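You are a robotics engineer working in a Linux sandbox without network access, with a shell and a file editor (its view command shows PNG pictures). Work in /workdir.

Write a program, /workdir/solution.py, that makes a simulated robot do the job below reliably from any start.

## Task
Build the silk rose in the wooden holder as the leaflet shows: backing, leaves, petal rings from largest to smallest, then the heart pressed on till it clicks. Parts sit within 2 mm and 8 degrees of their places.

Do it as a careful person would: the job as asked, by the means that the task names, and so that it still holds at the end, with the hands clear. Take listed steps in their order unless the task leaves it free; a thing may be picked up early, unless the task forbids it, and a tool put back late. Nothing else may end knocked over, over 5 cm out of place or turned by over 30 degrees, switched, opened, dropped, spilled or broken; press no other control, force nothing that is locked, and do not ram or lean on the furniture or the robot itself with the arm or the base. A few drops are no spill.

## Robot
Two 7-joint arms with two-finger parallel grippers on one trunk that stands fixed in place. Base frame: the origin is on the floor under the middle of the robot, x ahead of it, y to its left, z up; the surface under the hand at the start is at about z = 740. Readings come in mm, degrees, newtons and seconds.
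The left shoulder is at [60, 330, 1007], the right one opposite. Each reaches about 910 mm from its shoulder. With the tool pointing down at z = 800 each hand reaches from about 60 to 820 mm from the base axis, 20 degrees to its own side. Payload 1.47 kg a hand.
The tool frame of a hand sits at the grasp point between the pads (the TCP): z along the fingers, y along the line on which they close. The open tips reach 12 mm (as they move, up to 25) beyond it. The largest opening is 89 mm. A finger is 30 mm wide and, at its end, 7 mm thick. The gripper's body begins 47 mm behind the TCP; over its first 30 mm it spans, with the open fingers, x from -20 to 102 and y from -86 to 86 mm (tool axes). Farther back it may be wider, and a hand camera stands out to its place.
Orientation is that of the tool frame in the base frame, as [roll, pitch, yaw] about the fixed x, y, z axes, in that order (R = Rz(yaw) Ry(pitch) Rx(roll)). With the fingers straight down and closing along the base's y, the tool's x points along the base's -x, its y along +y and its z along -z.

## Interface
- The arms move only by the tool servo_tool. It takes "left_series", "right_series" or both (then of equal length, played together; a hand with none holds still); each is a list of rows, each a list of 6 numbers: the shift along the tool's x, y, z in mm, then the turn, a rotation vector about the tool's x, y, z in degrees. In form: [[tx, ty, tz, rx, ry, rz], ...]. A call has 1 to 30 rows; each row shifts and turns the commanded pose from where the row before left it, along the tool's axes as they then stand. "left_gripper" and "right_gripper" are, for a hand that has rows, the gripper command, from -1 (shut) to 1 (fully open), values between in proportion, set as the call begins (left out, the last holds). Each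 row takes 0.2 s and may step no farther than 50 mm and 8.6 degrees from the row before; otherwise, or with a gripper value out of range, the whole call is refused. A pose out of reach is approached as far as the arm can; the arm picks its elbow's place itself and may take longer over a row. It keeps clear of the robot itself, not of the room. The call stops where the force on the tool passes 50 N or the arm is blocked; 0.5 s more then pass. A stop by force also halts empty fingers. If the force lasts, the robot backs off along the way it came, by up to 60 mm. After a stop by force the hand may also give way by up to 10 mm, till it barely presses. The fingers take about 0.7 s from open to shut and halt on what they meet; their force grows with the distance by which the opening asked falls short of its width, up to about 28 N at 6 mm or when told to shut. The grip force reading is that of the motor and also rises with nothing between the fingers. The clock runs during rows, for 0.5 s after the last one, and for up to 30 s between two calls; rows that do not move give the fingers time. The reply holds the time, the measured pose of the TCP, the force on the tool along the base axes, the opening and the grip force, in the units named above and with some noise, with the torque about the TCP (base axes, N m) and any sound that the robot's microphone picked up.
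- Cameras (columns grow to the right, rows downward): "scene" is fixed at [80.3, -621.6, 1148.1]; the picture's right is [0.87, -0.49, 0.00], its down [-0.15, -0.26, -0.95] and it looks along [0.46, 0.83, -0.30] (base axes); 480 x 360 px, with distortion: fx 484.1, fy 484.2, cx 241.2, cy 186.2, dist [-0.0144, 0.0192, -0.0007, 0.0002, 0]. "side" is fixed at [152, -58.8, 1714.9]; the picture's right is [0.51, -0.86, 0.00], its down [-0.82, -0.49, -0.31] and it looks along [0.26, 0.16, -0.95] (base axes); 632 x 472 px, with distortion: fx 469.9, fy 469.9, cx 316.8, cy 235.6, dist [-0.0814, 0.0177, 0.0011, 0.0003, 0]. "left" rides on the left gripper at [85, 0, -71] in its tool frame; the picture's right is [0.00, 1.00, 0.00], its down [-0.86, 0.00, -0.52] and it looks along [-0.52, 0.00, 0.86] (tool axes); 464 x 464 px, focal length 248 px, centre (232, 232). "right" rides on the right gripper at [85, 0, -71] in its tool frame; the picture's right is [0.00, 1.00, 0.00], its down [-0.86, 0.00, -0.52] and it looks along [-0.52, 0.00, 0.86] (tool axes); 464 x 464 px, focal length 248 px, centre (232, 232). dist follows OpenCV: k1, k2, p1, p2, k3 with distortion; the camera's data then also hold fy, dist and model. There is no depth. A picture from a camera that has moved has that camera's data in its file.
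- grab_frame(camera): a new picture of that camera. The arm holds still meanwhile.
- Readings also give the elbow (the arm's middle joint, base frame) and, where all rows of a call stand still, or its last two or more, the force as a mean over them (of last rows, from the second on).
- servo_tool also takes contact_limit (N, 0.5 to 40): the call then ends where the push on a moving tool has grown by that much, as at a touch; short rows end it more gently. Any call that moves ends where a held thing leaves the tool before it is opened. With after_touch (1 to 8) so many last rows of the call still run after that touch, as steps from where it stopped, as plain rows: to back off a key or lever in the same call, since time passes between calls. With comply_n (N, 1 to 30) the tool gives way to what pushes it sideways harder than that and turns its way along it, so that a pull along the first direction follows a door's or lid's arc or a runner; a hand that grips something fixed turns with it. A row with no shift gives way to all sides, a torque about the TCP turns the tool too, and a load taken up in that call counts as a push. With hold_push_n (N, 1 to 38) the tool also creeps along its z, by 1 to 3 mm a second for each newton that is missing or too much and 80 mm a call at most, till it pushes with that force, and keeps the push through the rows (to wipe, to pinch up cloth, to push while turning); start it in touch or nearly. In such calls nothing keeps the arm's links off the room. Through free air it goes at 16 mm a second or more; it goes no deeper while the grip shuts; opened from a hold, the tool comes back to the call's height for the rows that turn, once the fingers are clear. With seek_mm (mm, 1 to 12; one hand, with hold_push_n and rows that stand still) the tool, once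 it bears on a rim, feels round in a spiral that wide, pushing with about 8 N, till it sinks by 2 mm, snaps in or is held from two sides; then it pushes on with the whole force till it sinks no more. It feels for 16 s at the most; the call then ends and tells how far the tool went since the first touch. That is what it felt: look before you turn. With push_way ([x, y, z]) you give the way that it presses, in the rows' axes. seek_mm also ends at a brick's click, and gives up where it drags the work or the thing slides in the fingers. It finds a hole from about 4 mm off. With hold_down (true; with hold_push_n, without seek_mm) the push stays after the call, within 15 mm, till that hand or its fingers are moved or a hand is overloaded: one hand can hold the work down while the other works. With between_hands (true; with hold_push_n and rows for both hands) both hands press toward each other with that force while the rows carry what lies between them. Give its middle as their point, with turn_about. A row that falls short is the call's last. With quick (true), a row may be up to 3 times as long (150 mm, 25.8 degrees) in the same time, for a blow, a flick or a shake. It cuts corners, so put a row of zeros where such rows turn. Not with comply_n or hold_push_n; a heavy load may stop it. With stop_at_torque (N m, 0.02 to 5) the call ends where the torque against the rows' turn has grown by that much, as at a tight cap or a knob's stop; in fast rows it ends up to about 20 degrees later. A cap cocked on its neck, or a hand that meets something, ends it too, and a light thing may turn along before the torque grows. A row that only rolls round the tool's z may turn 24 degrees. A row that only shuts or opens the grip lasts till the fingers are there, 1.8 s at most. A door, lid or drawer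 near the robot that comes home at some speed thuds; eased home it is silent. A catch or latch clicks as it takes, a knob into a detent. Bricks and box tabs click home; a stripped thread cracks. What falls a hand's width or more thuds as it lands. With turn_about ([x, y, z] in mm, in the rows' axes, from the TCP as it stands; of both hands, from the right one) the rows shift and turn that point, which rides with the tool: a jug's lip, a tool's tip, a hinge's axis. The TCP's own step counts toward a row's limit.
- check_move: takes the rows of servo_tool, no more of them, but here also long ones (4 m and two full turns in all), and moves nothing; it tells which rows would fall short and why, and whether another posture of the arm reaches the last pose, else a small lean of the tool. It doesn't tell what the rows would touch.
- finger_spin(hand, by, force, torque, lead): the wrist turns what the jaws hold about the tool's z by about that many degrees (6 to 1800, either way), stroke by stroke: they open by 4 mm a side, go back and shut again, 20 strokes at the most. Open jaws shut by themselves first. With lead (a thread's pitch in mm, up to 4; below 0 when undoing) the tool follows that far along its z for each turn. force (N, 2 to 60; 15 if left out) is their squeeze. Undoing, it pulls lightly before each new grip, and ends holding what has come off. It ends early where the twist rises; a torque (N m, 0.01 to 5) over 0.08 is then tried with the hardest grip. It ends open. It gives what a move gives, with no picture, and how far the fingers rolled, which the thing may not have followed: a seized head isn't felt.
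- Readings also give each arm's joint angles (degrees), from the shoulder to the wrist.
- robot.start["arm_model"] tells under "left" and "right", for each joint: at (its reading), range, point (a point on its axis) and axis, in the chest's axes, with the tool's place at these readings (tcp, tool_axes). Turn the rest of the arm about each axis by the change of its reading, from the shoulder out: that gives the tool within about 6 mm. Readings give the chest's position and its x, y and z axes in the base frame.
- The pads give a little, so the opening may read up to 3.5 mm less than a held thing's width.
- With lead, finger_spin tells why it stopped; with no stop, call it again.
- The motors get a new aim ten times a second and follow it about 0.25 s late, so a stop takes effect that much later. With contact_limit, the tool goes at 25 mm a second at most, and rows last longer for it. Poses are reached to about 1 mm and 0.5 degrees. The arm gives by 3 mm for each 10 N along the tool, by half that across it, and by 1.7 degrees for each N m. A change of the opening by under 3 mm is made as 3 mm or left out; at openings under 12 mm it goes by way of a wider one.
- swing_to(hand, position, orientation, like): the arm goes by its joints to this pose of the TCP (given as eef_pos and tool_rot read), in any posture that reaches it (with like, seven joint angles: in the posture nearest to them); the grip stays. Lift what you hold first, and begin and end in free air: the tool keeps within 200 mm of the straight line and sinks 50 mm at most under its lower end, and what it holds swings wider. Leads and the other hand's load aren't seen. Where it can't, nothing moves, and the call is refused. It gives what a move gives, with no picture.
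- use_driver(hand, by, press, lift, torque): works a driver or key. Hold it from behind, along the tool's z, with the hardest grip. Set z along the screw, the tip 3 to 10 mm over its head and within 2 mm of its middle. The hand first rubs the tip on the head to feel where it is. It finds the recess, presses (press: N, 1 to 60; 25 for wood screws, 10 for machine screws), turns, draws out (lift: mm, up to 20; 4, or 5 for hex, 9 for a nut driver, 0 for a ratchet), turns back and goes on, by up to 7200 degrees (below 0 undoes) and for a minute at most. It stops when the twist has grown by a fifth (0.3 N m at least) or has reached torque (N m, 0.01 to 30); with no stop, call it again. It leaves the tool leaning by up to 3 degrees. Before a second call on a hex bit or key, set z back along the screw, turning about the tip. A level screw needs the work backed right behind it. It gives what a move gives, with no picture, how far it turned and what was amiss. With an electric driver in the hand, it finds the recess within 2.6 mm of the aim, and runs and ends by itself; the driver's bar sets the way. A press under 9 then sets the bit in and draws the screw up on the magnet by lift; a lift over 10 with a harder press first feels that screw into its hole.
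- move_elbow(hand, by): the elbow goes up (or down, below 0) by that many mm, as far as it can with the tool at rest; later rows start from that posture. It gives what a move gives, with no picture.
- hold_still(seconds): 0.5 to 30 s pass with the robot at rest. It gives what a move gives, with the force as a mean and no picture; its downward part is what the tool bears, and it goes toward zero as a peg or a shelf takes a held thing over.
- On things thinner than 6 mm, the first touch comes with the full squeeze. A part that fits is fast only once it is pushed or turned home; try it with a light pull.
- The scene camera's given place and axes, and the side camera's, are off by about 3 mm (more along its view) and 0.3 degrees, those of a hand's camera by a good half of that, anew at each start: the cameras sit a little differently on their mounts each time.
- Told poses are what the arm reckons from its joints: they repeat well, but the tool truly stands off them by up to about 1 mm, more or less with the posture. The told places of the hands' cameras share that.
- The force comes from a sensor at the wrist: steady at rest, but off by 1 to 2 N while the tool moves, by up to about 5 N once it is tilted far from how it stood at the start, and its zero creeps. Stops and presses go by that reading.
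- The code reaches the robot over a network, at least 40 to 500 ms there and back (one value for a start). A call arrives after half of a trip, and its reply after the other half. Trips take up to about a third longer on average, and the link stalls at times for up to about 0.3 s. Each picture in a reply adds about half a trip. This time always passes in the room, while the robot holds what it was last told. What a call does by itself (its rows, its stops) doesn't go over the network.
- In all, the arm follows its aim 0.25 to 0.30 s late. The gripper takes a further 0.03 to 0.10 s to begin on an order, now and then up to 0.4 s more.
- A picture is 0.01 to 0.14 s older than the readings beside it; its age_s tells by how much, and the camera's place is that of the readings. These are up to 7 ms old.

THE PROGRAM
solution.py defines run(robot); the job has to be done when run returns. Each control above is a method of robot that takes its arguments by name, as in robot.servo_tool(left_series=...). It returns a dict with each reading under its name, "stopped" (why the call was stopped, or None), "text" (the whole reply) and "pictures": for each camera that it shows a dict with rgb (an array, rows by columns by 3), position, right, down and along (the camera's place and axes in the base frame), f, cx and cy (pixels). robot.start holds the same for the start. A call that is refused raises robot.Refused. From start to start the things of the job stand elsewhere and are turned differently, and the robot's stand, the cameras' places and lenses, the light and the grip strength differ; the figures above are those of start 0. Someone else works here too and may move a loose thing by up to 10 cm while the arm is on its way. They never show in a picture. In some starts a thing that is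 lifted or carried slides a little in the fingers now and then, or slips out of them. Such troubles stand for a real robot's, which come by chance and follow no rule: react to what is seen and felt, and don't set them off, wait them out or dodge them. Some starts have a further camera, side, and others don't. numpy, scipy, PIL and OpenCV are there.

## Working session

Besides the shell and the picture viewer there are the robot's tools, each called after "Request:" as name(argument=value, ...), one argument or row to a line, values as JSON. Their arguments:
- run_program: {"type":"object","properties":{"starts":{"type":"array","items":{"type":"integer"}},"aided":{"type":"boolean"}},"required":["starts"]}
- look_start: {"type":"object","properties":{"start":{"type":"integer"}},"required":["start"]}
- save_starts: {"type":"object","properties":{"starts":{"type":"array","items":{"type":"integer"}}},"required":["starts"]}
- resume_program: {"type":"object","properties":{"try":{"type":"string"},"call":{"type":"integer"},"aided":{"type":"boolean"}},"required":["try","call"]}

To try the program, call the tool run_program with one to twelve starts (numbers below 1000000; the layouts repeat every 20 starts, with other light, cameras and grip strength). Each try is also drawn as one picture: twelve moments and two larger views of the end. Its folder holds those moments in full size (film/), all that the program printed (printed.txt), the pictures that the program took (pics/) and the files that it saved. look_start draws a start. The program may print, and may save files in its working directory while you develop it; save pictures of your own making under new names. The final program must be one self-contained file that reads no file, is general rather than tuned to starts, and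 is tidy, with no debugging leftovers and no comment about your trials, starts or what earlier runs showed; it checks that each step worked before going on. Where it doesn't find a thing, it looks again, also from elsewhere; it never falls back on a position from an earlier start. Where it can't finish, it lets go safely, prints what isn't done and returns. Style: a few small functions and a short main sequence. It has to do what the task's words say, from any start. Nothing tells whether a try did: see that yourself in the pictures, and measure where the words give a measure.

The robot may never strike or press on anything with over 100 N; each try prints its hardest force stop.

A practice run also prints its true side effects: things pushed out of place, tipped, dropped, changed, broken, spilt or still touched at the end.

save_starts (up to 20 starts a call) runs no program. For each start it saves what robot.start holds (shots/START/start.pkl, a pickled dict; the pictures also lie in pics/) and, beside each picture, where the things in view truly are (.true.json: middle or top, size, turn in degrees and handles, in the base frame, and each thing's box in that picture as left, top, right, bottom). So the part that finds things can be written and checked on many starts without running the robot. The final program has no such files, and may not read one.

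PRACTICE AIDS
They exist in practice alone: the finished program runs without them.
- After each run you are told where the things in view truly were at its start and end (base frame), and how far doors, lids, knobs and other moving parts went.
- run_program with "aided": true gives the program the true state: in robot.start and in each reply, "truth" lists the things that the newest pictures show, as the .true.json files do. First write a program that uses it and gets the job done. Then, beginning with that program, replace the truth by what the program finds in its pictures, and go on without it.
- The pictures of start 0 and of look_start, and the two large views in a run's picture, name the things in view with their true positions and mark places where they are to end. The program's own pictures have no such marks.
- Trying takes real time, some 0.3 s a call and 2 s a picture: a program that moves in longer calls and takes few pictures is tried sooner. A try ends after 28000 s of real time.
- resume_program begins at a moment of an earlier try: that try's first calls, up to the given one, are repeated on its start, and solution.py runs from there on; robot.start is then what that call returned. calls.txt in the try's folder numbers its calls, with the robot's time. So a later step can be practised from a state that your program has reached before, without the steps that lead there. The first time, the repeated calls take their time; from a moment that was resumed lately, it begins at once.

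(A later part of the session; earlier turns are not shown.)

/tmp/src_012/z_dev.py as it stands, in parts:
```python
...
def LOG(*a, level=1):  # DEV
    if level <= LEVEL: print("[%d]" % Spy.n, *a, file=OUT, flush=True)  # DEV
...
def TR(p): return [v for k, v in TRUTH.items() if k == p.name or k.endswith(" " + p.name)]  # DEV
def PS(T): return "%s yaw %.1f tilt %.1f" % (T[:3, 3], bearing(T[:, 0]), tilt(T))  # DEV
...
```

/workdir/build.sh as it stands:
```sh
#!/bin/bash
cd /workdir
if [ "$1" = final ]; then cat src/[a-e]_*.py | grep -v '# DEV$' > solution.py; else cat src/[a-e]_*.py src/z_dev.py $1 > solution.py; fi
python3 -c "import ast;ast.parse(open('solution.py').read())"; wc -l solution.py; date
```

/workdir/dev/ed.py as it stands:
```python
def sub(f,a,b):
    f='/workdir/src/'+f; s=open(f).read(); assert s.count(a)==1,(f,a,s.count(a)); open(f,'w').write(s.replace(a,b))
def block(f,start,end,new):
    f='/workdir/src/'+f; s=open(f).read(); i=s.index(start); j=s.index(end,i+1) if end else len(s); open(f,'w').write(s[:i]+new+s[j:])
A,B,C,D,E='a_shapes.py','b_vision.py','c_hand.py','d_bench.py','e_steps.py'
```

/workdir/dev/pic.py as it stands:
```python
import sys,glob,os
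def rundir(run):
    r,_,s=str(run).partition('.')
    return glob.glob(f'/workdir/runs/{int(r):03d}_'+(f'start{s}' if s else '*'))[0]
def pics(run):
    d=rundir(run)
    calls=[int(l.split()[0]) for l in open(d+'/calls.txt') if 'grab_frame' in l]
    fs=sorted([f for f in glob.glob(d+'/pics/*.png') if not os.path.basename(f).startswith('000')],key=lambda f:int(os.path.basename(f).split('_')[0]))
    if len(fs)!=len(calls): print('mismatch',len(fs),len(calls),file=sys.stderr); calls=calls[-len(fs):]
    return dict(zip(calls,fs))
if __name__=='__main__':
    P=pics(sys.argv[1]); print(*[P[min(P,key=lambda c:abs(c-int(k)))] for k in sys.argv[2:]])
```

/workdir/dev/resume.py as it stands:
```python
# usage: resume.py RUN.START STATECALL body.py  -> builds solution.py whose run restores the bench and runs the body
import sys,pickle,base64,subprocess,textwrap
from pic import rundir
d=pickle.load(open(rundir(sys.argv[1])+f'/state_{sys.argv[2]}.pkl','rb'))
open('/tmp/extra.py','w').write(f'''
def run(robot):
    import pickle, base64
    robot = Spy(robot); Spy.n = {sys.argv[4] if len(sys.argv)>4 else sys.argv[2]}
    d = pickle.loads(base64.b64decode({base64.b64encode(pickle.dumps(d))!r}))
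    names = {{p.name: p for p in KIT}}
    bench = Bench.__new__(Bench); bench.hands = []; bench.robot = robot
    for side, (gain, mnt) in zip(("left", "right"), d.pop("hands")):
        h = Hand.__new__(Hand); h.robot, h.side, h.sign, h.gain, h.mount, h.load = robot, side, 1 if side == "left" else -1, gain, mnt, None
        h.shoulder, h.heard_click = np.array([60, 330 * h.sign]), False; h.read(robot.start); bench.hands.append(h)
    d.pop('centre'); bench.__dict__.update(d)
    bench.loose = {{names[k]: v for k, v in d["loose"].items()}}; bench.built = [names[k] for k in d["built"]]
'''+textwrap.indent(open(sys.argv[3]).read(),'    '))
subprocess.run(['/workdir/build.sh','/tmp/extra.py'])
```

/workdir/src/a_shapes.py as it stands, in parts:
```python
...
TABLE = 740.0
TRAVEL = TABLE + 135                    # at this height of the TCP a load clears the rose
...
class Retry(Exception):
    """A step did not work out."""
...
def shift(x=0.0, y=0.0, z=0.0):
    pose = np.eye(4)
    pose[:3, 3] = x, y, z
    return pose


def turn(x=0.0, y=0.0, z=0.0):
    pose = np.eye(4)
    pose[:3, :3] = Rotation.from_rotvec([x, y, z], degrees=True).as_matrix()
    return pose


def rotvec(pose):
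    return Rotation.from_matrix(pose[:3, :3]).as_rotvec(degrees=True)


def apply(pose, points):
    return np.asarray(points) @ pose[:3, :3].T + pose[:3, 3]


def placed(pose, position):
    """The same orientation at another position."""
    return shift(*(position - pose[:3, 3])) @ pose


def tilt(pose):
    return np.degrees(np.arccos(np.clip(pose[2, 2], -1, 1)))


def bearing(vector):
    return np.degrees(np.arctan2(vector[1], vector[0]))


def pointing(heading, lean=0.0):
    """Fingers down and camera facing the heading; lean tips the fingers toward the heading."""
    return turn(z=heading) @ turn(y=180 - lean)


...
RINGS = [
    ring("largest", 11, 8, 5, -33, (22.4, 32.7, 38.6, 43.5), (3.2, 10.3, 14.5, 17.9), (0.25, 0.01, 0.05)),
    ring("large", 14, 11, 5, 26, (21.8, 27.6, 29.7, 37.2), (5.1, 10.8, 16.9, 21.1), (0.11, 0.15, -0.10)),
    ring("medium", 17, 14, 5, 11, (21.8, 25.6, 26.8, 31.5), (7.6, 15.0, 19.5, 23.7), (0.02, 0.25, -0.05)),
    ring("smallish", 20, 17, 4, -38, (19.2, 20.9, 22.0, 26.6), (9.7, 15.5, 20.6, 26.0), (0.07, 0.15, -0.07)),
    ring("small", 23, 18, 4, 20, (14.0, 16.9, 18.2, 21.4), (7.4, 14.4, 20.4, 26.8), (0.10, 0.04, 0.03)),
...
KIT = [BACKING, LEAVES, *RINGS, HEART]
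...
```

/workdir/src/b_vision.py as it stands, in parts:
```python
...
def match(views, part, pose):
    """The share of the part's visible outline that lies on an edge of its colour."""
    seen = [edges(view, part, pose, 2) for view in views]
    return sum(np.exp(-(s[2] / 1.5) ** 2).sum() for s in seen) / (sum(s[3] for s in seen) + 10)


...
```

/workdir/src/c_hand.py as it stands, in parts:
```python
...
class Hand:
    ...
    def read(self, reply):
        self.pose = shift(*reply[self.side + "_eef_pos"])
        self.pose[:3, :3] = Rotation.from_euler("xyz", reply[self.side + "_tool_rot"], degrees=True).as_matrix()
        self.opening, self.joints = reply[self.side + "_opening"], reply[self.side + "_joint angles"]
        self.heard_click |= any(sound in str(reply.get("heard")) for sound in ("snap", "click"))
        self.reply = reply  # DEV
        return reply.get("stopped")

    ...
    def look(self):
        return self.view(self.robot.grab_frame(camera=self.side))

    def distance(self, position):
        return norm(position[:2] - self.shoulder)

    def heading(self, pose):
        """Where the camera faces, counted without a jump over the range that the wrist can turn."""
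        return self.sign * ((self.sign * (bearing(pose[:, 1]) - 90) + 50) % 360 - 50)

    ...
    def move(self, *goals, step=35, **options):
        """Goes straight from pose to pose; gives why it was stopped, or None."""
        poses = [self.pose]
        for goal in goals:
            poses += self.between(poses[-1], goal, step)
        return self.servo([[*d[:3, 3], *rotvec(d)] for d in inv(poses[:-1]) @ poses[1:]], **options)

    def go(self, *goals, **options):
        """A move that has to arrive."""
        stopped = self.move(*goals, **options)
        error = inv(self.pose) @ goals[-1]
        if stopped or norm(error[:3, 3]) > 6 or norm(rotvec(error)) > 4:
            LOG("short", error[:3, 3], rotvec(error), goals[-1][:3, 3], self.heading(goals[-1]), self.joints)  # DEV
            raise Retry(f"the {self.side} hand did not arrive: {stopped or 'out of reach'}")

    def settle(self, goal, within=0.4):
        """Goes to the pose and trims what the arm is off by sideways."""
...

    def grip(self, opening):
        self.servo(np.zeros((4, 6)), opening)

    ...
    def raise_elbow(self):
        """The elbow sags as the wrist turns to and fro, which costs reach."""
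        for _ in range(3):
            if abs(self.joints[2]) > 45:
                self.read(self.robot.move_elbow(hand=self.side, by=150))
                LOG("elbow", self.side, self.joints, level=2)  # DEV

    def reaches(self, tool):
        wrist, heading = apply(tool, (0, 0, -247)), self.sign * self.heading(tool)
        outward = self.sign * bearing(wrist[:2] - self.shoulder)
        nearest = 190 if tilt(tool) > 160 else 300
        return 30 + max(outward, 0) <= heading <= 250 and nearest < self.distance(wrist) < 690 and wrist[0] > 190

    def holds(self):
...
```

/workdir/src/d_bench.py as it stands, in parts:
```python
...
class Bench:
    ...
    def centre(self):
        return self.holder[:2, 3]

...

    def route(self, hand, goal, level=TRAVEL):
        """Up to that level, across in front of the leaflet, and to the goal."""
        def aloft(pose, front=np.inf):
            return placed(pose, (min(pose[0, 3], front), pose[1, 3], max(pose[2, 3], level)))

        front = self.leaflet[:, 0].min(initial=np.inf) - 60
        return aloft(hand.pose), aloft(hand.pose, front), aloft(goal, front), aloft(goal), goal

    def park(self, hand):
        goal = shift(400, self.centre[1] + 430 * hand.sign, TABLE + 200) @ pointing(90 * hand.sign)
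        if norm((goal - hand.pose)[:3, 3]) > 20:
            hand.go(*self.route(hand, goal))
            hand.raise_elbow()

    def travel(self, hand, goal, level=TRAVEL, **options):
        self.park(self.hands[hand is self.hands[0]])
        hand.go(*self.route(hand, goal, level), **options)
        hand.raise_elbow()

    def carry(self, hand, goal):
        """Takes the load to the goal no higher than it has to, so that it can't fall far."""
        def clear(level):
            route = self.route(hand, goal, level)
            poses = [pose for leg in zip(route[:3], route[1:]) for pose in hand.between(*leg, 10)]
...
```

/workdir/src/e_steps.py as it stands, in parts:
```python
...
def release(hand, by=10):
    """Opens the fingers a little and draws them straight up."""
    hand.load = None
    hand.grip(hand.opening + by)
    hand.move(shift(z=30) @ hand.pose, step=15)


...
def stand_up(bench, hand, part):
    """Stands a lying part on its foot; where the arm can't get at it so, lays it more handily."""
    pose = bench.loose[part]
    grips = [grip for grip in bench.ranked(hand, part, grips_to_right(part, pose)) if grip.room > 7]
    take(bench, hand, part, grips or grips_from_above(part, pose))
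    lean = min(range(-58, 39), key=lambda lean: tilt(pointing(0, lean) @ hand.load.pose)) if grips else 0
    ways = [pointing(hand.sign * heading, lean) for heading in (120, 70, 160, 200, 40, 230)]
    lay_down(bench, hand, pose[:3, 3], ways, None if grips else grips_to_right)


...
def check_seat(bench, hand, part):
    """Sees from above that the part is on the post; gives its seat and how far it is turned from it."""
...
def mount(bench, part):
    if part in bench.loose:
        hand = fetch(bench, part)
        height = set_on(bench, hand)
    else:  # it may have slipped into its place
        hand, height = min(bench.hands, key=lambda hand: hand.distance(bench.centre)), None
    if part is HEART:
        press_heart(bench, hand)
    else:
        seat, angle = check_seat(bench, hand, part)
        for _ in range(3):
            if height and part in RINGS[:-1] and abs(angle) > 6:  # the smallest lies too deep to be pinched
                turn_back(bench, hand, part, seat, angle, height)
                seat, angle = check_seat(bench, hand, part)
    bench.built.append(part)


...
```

```bash
cd /workdir/dev && cat > e_.py <<'EOF'
from ed import *
sub(C,'''        nearest = 190 if tilt(tool) > 160 else 300
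        return 30 + max(outward, 0) <= heading <= 250 and nearest < self.distance(wrist) < 690 and wrist[0] > 190
''','''        nearest, widest = (190, 250) if tilt(tool) > 160 else (300, 205)
        return (30 + max(outward, 0) <= heading <= widest + min(outward + 25, 0)
                and nearest < self.distance(wrist) < 690 and wrist[0] > 190)
''')
sub(C,'''    def grip(self, opening):''','''    def swing(self, goal):
        """Goes to the pose by the joints, into an easy posture."""
        angles = Rotation.from_matrix(goal[:3, :3]).as_euler("xyz", degrees=True)
        self.read(self.robot.swing_to(hand=self.side, position=goal[:3, 3].tolist(), orientation=angles.tolist(),
                                      like=[15, -20, -10, 135, -5, 60, -90]))

    def grip(self, opening):''')
block(D,'    def route','    def travel','''    def route(self, hand, goal, level=TRAVEL):
        """Up to that level, across in front of the leaflet with the fingers down, and to the goal."""
        def aloft(pose):
            return placed(pose, (*pose[:2, 3], max(pose[2, 3], level)))

        def in_front(pose):
            return placed(pointing(hand.heading(pose)), (min(pose[0, 3], front), *aloft(pose)[1:3, 3]))

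        front = self.leaflet[:, 0].min(initial=np.inf) - 60
        return aloft(hand.pose), in_front(hand.pose), in_front(goal), aloft(goal), goal

    def park(self, hand):
        goal = shift(400, self.centre[1] + 430 * hand.sign, TABLE + 200) @ pointing(90 * hand.sign)
        if norm((goal - hand.pose)[:3, 3]) > 20:
            stopped = hand.move(*self.route(hand, goal))
            if not stopped and (not hand.at(goal) or hand.joints[5] < 0):  # the arm is stuck or its wrist has flipped
                LOG("swing", hand.side, hand.joints)  # DEV
                hand.swing(goal)
            if not hand.at(goal):
                raise Retry(f"the {hand.side} hand did not get out of the way")
            hand.raise_elbow()

''')
sub(C,'''        error = inv(self.pose) @ goals[-1]
        if stopped or norm(error[:3, 3]) > 6 or norm(rotvec(error)) > 4:
            LOG("short", error[:3, 3], rotvec(error), goals[-1][:3, 3], self.heading(goals[-1]), self.joints)  # DEV
''','''        if stopped or not self.at(goals[-1]):
            LOG("short", PS(inv(self.pose) @ goals[-1]), goals[-1][:3, 3], self.heading(goals[-1]), self.joints)  # DEV
''')
sub(C,'''    def go(self, *goals''','''    def at(self, goal):
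        error = inv(self.pose) @ goal
        return norm(error[:3, 3]) < 6 and norm(rotvec(error)) < 4

    def go(self, *goals''')
sub(E,'''    ways = [pointing(hand.sign * heading, lean) for heading in (120, 70, 160, 200, 40, 230)]
''','''    ways = [pointing(hand.sign * heading, lean) for heading in ((110, 60, 160) if grips else (130, 80, 180, 40, 230))]
''')
EOF
python3 e_.py
cat > /tmp/body.py <<'EOF'
hand = bench.hands[1]; part = RINGS[5]
def state(tag):
    hand.look(); LOG(tag, hand.opening, hand.pose[:3, 3], hand.reply["right_force"], hand.reply["right_finger_force"], TR(part), TR(RINGS[4]))
state("start")
hand.move(shift(z=0.5) @ hand.pose); state("up")
hand.grip(hand.opening + 3.2); state("open 3")
hand.grip(hand.opening + 6); state("open 6")
hand.move(shift(z=30) @ hand.pose, step=15); state("gone")
EOF
python3 resume.py 16.18 248 /tmp/body.py 265
```

```text
1068 solution.py
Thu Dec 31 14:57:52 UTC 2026
```

Request:
resume_program(
  try="016_start18",
  call=265,
  aided=true,
)

```text
start 18: the program ran to its end; ended at 406 s after 9 calls; force stops 0; side effects: none; picture: runs/018_start18/film.png
truly, at the start (base frame, mm): brooch backing middle [470.0, -153.0, 760.0], turned 24.0 degrees; leaf collar middle [360.0, 290.0, 747.0], turned 88.0 degrees; largest petal ring middle [462.0, -271.0, 750.0], turned 83.0 degrees; large petal ring middle [593.0, 270.0, 752.0], turned -121.0 degrees; medium petal ring middle [375.0, 151.0, 753.0], turned 41.0 degrees; smallish petal ring middle [495.0, 381.0, 754.0], turned 29.0 degrees; small petal ring middle [545.0, -63.0, 754.0], turned -163.0 degrees; smallest petal ring middle [319.0, -23.0, 753.0], turned -98.0 degrees; rose heart middle [471.0, -38.0, 750.0], turned 173.0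 degrees; leaflet middle [695.0, -15.0, 873.0], turned -90.0 degrees
truly, at the end (base frame, mm): brooch backing middle [466.0, 50.0, 785.0], turned 21.0 degrees; leaf collar middle [475.0, 37.0, 780.0], turned 32.0 degrees; largest petal ring middle [467.0, 49.0, 785.0], turned 53.0 degrees; large petal ring middle [466.0, 50.0, 791.0], turned -92.0 degrees; medium petal ring middle [466.0, 50.0, 795.0], turned 54.0 degrees; smallish petal ring middle [467.0, 50.0, 799.0], turned 1.0 degrees; small petal ring middle [466.0, 50.0, 802.0], turned -179.0 degrees; smallest petal ring middle [466.0, 50.0, 805.0], turned -91.0 degrees; rose heart middle [466.0, -63.0, 750.0], turned -110.0 degrees; leaflet middle [695.0, -15.0, 873.0], turned -90.0 degrees; brown stock box middle [712.0, 500.0, 769.0], turned -91.0 degrees
```

```bash
cd /workdir && cat runs/018_start18/log.txt | cut -c1-400
```

```text
[266] start 31.6 [468.7  49.8 839.9] [0.3, 0.2, 0.8] 28.3 [([468.0, 50.0, 809.0], -89.0, 1, [796.0, 823.0])] [([468.0, 50.0, 802.0], -179.0, 1, [787.0, 816.0])]
[268] up 31.6 [468.7  49.8 839.9] [0.0, 0.1, 0.7] 28.3 [([468.0, 50.0, 810.0], -89.0, 1, [796.0, 823.0])] [([468.0, 50.0, 802.0], -179.0, 1, [787.0, 816.0])]
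[270] open 3 34.4 [468.7  49.7 839.9] [0.4, 0.5, 0.2] 0.0 [([466.0, 50.0, 804.0], -91.0, 0, [791.0, 817.0])] [([466.0, 50.0, 802.0], -179.0, 0, [788.0, 816.0])]
[272] open 6 40.4 [468.7  49.8 839.9] [0.1, 0.6, 0.3] 0.1 [([466.0, 50.0, 805.0], -91.0, 0, [791.0, 818.0])] [([466.0, 50.0, 802.0], -179.0, 0, [788.0, 816.0])]
[274] gone 40.4 [469.   49.9 870.6] [0.1, 0.4, -0.1] 0.1 [([466.0, 50.0, 805.0], -91.0, 0, [791.0, 818.0])] [([466.0, 50.0, 802.0], -179.0, 0, [788.0, 816.0])]
```

```bash
cd /workdir/dev && cat > t7.py <<'EOF'
import re,glob,collections,numpy as np,os
names=['leaf collar','largest petal ring','large petal ring','medium petal ring','smallish petal ring','small petal ring','smallest petal ring','heart','backing']
D=collections.defaultdict(list)
for d in sorted(glob.glob('../runs/01[236]*')):
    f=d+'/log.txt' if os.path.exists(d+'/log.txt') else d+'/printed.txt'
    cur=None;held=None
    for l in open(f):
        m=re.match(r'\[\d+\] ([a-z ]+) \[',l)
        if m and m[1] in names: cur=m[1]
        m=re.search(r'grip (\w+) head (\S+)',l)
        if m: side=m[1]
        m=re.search(r'lowered \[ *(\S+) +(\S+) +(\S+?) *\]',l)
        if m: low=np.array(list(map(float,m.groups())))
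        m=re.search(r'aim \[ *(\S+) +(\S+?) *\]',l)
        if m: aim=np.array(list(map(float,m.groups())))
        m=re.search(r'(\[\(\[.*)',l)
        if m and re.match(r'\[\d+\]     \[',l): held=eval(m[1])[0]
        if m and 'after' in l and held:
            a=eval(m[1])[0]; D[cur].append((os.path.basename(d),side,np.subtract(held[0],a[0]),(a[1]-held[1]+180)%360-180,held[2],low,aim)); held=None
np.set_printoptions(precision=1,suppress=True)
for k in names[1:7]:
    print(k)
    for s in ('left','right'):
        X=np.array([x[2] for x in D[k] if x[1]==s]); print('  ',s,len(X),X.mean(0),X.std(0))
for x in D[names[6]]: print(*x)
EOF
python3 t7.py
```

```text
largest petal ring
   left 1 [ 1. -1.  1.] [0. 0. 0.]
   right 22 [0.3 0.2 1. ] [0.8 0.9 0.8]
large petal ring
   left 21 [-0.2  0.1  4.3] [0.5 0.5 1.1]
   right 2 [-0.5  0.   3. ] [0.5 0.  1. ]
medium petal ring
   left 5 [0.6 0.2 6.2] [0.5 0.4 0.7]
   right 18 [0.2 0.  6.2] [0.7 0.5 0.8]
smallish petal ring
   left 22 [0.  0.  6.3] [0.6 0.5 1.4]
   right 1 [0. 0. 6.] [0. 0. 0.]
small petal ring
   left 9 [0.  0.2 7. ] [0.7 0.6 1.1]
   right 14 [ 0.1 -0.1  7.4] [0.6 0.6 1. ]
smallest petal ring
   left 6 [0.  0.5 5.3] [0.  0.5 0.9]
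   right 17 [ 0.1 -0.3  5. ] [0.8 0.6 0.5]
012_start2 left [0. 1. 4.] -1.0 1 [-0.2 -0.4  5.9] [-1.3  0.2]
012_start5 left [0. 0. 6.] -1.0 1 [ 0.3 -0.6  6.4] [-1.3  1.3]
012_start6 left [0. 0. 7.] -20.0 2 [ 0.2 -0.   8.1] [ 0.4 -0.1]
012_start7 right [1. 0. 5.] -1.0 1 [0.7 0.2 6.2] [ 0.5 -0.4]
012_start8 right [ 0. -1.  5.] -1.0 1 [ 0.4 -0.2  6.6] [-0.1 -0. ]
012_start9 right [0. 0. 5.] -1.0 1 [-0.1  0.2  6.8] [0.1 1. ]
013_start10 right [1. 0. 5.] -1.0 1 [0.1 0.8 7. ] [ 0.3 -0.5]
013_start12 right [ 0. -1.  5.] 0.0 1 [0.5 0.3 5.8] [-0.2 -0.8]
013_start13 right [-1.  0.  6.] -1.0 1 [0.3 0.2 7. ] [ 0.3 -0.6]
013_start14 right [-1. -1.  4.] -2.0 1 [0.3 0.6 6.2] [-0.6  0.4]
013_start15 right [0. 0. 6.] -1.0 1 [0.6 0.3 7.7] [-0.5 -0.7]
013_start4 right [0. 0. 5.] -1.0 1 [0.5 0.2 5.6] [-0.2 -0.5]
013_start8 right [1. 0. 5.] -1.0 1 [0.5 0.1 6.3] [-0.4  0.5]
016_start0 right [1. 0. 5.] 0.0 2 [0.5 0.6 5.8] [0.5 0.6]
016_start1 right [0. 0. 5.] 0.0 2 [-0.1 -0.5  6.4] [0.9 0.4]
016_start10 right [0. 0. 5.] 1.0 1 [-0.2  0.6  6.6] [ 0.7 -0.1]
016_start11 left [0. 1. 5.] -1.0 1 [ 0.1 -0.8  6.6] [ 0.5 -0.2]
016_start16 right [-2. -1.  5.] -1.0 1 [-0.3 -0.4  6. ] [-0.7  0.4]
016_start17 right [ 1. -1.  5.] 0.0 1 [0.  1.1 6.5] [-0.4  0.4]
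016_start18 right [1. 1. 4.] 14.0 1 [-0.3  0.5  6. ] [0.6 0.4]
016_start19 right [ 0. -1.  5.] -1.0 0 [0.5 0.2 6.1] [-0.6  0.3]
016_start3 left [0. 1. 5.] -1.0 1 [ 0.6 -0.1  5.5] [-0.1  0.3]
016_start6 left [0. 0. 5.] -3.0 1 [ 0.2 -0.2  6.1] [0.8 0.5]
```

```bash
cd /workdir/dev && cat > /tmp/body.py <<'EOF'
hand = bench.hands[1]; part = RINGS[5]
def state(tag):
    hand.look(); LOG(tag, hand.opening, hand.pose[:3, 3], hand.reply["right_force"], hand.reply["right_finger_force"], TR(part), TR(RINGS[4]))
state("start")
EOF
python3 resume.py 16.18 248 /tmp/body.py 268; sed -n 264,272p ../runs/016_start18/calls.txt
```

```text
1064 solution.py
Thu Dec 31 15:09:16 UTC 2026
264 397.8 s servo_tool
265 400.1 s servo_tool
266 400.2 s grab_frame
267 401.0 s servo_tool
268 402.4 s servo_tool
269 403.9 s servo_tool
270 405.1 s servo_tool
271 407.1 s servo_tool
272 407.2 s grab_frame
```

Request:
resume_program(
  try="016_start18",
  call=268,
  aided=true,
)

```text
start 18: the program ran to its end; ended at 402 s after 1 calls; force stops 0; side effects: rb ring5 is still touched; picture: runs/019_start18/film.png
truly, at the start (base frame, mm): brooch backing middle [470.0, -153.0, 760.0], turned 24.0 degrees; leaf collar middle [360.0, 290.0, 747.0], turned 88.0 degrees; largest petal ring middle [462.0, -271.0, 750.0], turned 83.0 degrees; large petal ring middle [593.0, 270.0, 752.0], turned -121.0 degrees; medium petal ring middle [375.0, 151.0, 753.0], turned 41.0 degrees; smallish petal ring middle [495.0, 381.0, 754.0], turned 29.0 degrees; small petal ring middle [545.0, -63.0, 754.0], turned -163.0 degrees; smallest petal ring middle [319.0, -23.0, 753.0], turned -98.0 degrees; rose heart middle [471.0, -38.0, 750.0], turned 173.0 degrees; leaflet middle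 [695.0, -15.0, 873.0], turned -90.0 degrees
truly, at the end (base frame, mm): brooch backing middle [467.0, 50.0, 785.0], turned 21.0 degrees; leaf collar middle [475.0, 37.0, 780.0], turned 32.0 degrees; largest petal ring middle [467.0, 49.0, 785.0], turned 53.0 degrees; large petal ring middle [466.0, 50.0, 791.0], turned -92.0 degrees; medium petal ring middle [467.0, 49.0, 795.0], turned 54.0 degrees; smallish petal ring middle [467.0, 50.0, 799.0], turned 2.0 degrees; small petal ring middle [466.0, 50.0, 802.0], turned -179.0 degrees; smallest petal ring middle [466.0, 51.0, 805.0], turned -75.0 degrees; rose heart middle [466.0, -63.0, 750.0], turned -110.0 degrees; leaflet middle [695.0, -15.0, 873.0], turned -90.0 degrees; brown stock box middle [712.0, 500.0, 769.0], turned -91.0 degrees
```

```bash
cd /workdir && cat runs/019_start18/log.txt | cut -c1-400
```

```text
[269] start 34.4 [468.8  49.8 839.7] [0.5, 0.3, 0.5] 0.0 [([466.0, 51.0, 805.0], -75.0, 5, [790.0, 820.0])] [([466.0, 50.0, 802.0], -179.0, 0, [788.0, 816.0])]
```

```bash
cd /workdir/dev && cat > /tmp/body.py <<'EOF'
hand = bench.hands[1]; part = RINGS[5]; del bench.loose[part]
height = 839.6
release(hand, 6)
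def state():
    LOG("   ALL", [(TR(p)[0][1], TR(p)[0][2]) for p in KIT[:8] if TR(p)])
def tb(seat, angle, width, off, dz):
    pose = seat @ turn(z=angle)
    petal = min((pose @ turn(z=120 * k) for k in range(3)), key=lambda p: abs(hand.heading(pointing(bearing(p[:, 1]))) - 130 * hand.sign))
    pinch = placed(pointing(bearing(petal[:, 1])), (*apply(petal, (off, 0, 0))[:2], height + dz))
    bench.travel(hand, shift(z=10) @ pinch, opening=width + 10)
    hand.settle(shift(z=6) @ pinch)
    hand.move(pinch, step=2, contact_limit=4)
    LOG("  turn back", angle, width, off, dz, hand.opening, (hand.pose - pinch)[:3, 3], hand.reply[hand.side + "_force"])
    hand.grip(width - 2)
    hand.look()
    LOG("  turn back", hand.opening, (hand.pose - pinch)[:3, 3], hand.reply[hand.side + "_force"], hand.reply[hand.side + "_finger_force"], TR(part))
    hand.move(shift(z=2.5) @ hand.pose)
    hand.move(seat @ inv(pose) @ hand.pose)
    release(hand)
for goal, width, off, dz in ((0, 27, 3, 0), (12, 25, 3.5, 0), (0, 27, 3, -0.7), (12, 25, 3.5, -0.7), (0, 23, 4.5, 0)):
    seat, angle = check_seat(bench, hand, part); state()
    tb(seat @ turn(z=goal), angle - goal, width, off, dz)
check_seat(bench, hand, part); state()
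EOF
python3 resume.py 16.18 248 /tmp/body.py 268
```

```text
1083 solution.py
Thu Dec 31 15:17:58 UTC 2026
```

Request:
resume_program(
  try="016_start18",
  call=268,
  aided=true,
)

```text
start 18: the program ran to its end; ended at 485 s after 77 calls; force stops 1, the hardest at 50 N; side effects: none; picture: runs/020_start18/film.png
truly, at the start (base frame, mm): brooch backing middle [470.0, -153.0, 760.0], turned 24.0 degrees; leaf collar middle [360.0, 290.0, 747.0], turned 88.0 degrees; largest petal ring middle [462.0, -271.0, 750.0], turned 83.0 degrees; large petal ring middle [593.0, 270.0, 752.0], turned -121.0 degrees; medium petal ring middle [375.0, 151.0, 753.0], turned 41.0 degrees; smallish petal ring middle [495.0, 381.0, 754.0], turned 29.0 degrees; small petal ring middle [545.0, -63.0, 754.0], turned -163.0 degrees; smallest petal ring middle [319.0, -23.0, 753.0], turned -98.0 degrees; rose heart middle [471.0, -38.0, 750.0], turned 173.0 degrees; leaflet middle [695.0, -15.0, 873.0], turned -90.0 degrees
truly, at the end (base frame, mm): brooch backing middle [467.0, 50.0, 785.0], turned 21.0 degrees; leaf collar middle [476.0, 37.0, 780.0], turned 31.0 degrees; largest petal ring middle [468.0, 49.0, 785.0], turned 52.0 degrees; large petal ring middle [467.0, 50.0, 791.0], turned -92.0 degrees; medium petal ring middle [467.0, 49.0, 795.0], turned 53.0 degrees; smallish petal ring middle [467.0, 50.0, 799.0], turned -16.0 degrees; small petal ring middle [467.0, 50.0, 802.0], turned 164.0 degrees; smallest petal ring middle [466.0, 50.0, 805.0], turned -94.0 degrees; rose heart middle [466.0, -63.0, 750.0], turned -110.0 degrees; leaflet middle [695.0, -15.0, 873.0], turned -90.0 degrees; brown stock box middle [712.0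, 500.0, 769.0], turned -91.0 degrees
```

```bash
cd /workdir && grep -v "post area\|after" runs/020_start18/log.txt | cut -c1-220
```

```text
[272]   rim 0.283 17
[272]    ALL [(21.0, 0), (32.0, 0), (53.0, 0), (-92.0, 0), (54.0, 0), (2.0, 0), (-179.0, 0), (-75.0, 0)]
[275]   turn back 17 27 3 0 36.4 [-0.1 -0.2  0. ] [0.0, 0.4, 0.3]
[277]   turn back 25.2 [0.4 0.6 1.8] [0.6, 0.7, 2.8] 1.6 [([467.0, 50.0, 805.0], -74.0, 5, [789.0, 820.0])]
[283]   rim 0.287 16
[283]    ALL [(22.0, 0), (33.0, 0), (54.0, 0), (-91.0, 0), (55.0, 0), (3.0, 0), (-177.0, 0), (-76.0, 0)]
[287]   turn back 4 25 3.5 0 34.8 [ 0.6 -0.7 -0.5] [0.5, 0.1, -0.3]
[289]   turn back 23.2 [-0.8  1.1  1.3] [-0.3, 1.6, 3.0] 0.3 [([470.0, 48.0, 806.0], -79.0, 15, [787.0, 824.0])]
[295]   rim 0.284 11
[295]    ALL [(22.0, 0), (32.0, 0), (53.0, 0), (-91.0, 0), (55.0, 0), (-1.0, 0), (179.0, 0), (-81.0, 0)]
[306]   turn back 11 27 3 -0.7 36.8 [-0.   0.5 -0.3] [-0.2, 0.1, 0.2]
[308]   turn back 30.0 [0.5 1.  1.2] [0.3, 0.3, 0.4] 0.2 [([468.0, 50.0, 805.0], -80.0, 7, [789.0, 821.0])]
[309]    ! ['stops so far: 1, the hardest at 50 N']
[310]    ! ['stops so far: 1, the hardest at 50 N']
[311]    ! ['stops so far: 1, the hardest at 50 N']
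[312]    ! ['stops so far: 1, the hardest at 50 N']
[313]    ! ['stops so far: 1, the hardest at 50 N']
[314]   rim 0.288 12
[314]    ALL [(22.0, 0), (33.0, 0), (54.0, 0), (-91.0, 0), (55.0, 0), (-1.0, 0), (179.0, 0), (-79.0, 0)]
[315]    ! ['stops so far: 1, the hardest at 50 N']
[316]    ! ['stops so far: 1, the hardest at 50 N']
[317]    ! ['stops so far: 1, the hardest at 50 N']
[318]    ! ['stops so far: 1, the hardest at 50 N']
[319]    ! ['stops so far: 1, the hardest at 50 N']
[320]    ! ['stops so far: 1, the hardest at 50 N']
[321]    ! ['stops so far: 1, the hardest at 50 N']
[322]    ! ['stops so far: 1, the hardest at 50 N']
[323]    ! ['stops so far: 1, the hardest at 50 N']
[324]    ! ['stops so far: 1, the hardest at 50 N']
[325]    ! ['stops so far: 1, the hardest at 50 N']
[325]   turn back 0 25 3.5 -0.7 35.2 [0.6 0.1 0.6] [0.1, -0.1, 0.8]
[326]    ! ['stops so far: 1, the hardest at 50 N']
[327]   turn back 22.8 [0.5 0.8 2.1] [0.1, 1.3, 2.8] 0.1 [([470.0, 48.0, 806.0], -78.0, 16, [787.0, 825.0])]
[328]    ! ['stops so far: 1, the hardest at 50 N']
[329]    ! ['stops so far: 1, the hardest at 50 N']
[330]    ! ['stops so far: 1, the hardest at 50 N']
[331]    ! ['stops so far: 1, the hardest at 50 N']
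[332]    ! ['stops so far: 1, the hardest at 50 N']
[333]   rim 0.287 15
[333]    ALL [(22.0, 0), (33.0, 0), (54.0, 0), (-91.0, 0), (55.0, 0), (-2.0, 0), (178.0, 0), (-77.0, 0)]
[334]    ! ['stops so far: 1, the hardest at 50 N']
[335]    ! ['stops so far: 1, the hardest at 50 N']
[336]    ! ['stops so far: 1, the hardest at 50 N']
[337]    ! ['stops so far: 1, the hardest at 50 N']
[337]   turn back 15 23 4.5 0 32.8 [0.2 0.1 0.6] [0.4, 0.4, 2.0]
[338]    ! ['stops so far: 1, the hardest at 50 N']
[339]   turn back 20.8 [-0.8  1.7  1.8] [-0.6, 1.4, 5.2] 0.2 [([470.0, 49.0, 805.0], -78.0, 14, [787.0, 824.0])]
[340]    ! ['stops so far: 1, the hardest at 50 N']
[341]    ! ['stops so far: 1, the hardest at 50 N']
[342]    ! ['stops so far: 1, the hardest at 50 N']
[343]    ! ['stops so far: 1, the hardest at 50 N']
[344]    ! ['stops so far: 1, the hardest at 50 N']
[345]   rim 0.281 -2
[345]    ALL [(21.0, 0), (31.0, 0), (52.0, 0), (-92.0, 0), (53.0, 0), (-16.0, 0), (164.0, 0), (-94.0, 0)]
```

```bash
cd /workdir/dev && cat > e_.py <<'EOF'
from ed import *
sub(E,'if height and part in RINGS[:-1] and abs(angle) > 6:  # the smallest lies too deep to be pinched','if height and part in RINGS[:4] and abs(angle) > 5:  # the smaller rings lie too deep for the pads')
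EOF
python3 e_.py; cd ..; ./build.sh
```

```text
1048 solution.py
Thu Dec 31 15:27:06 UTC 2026
```

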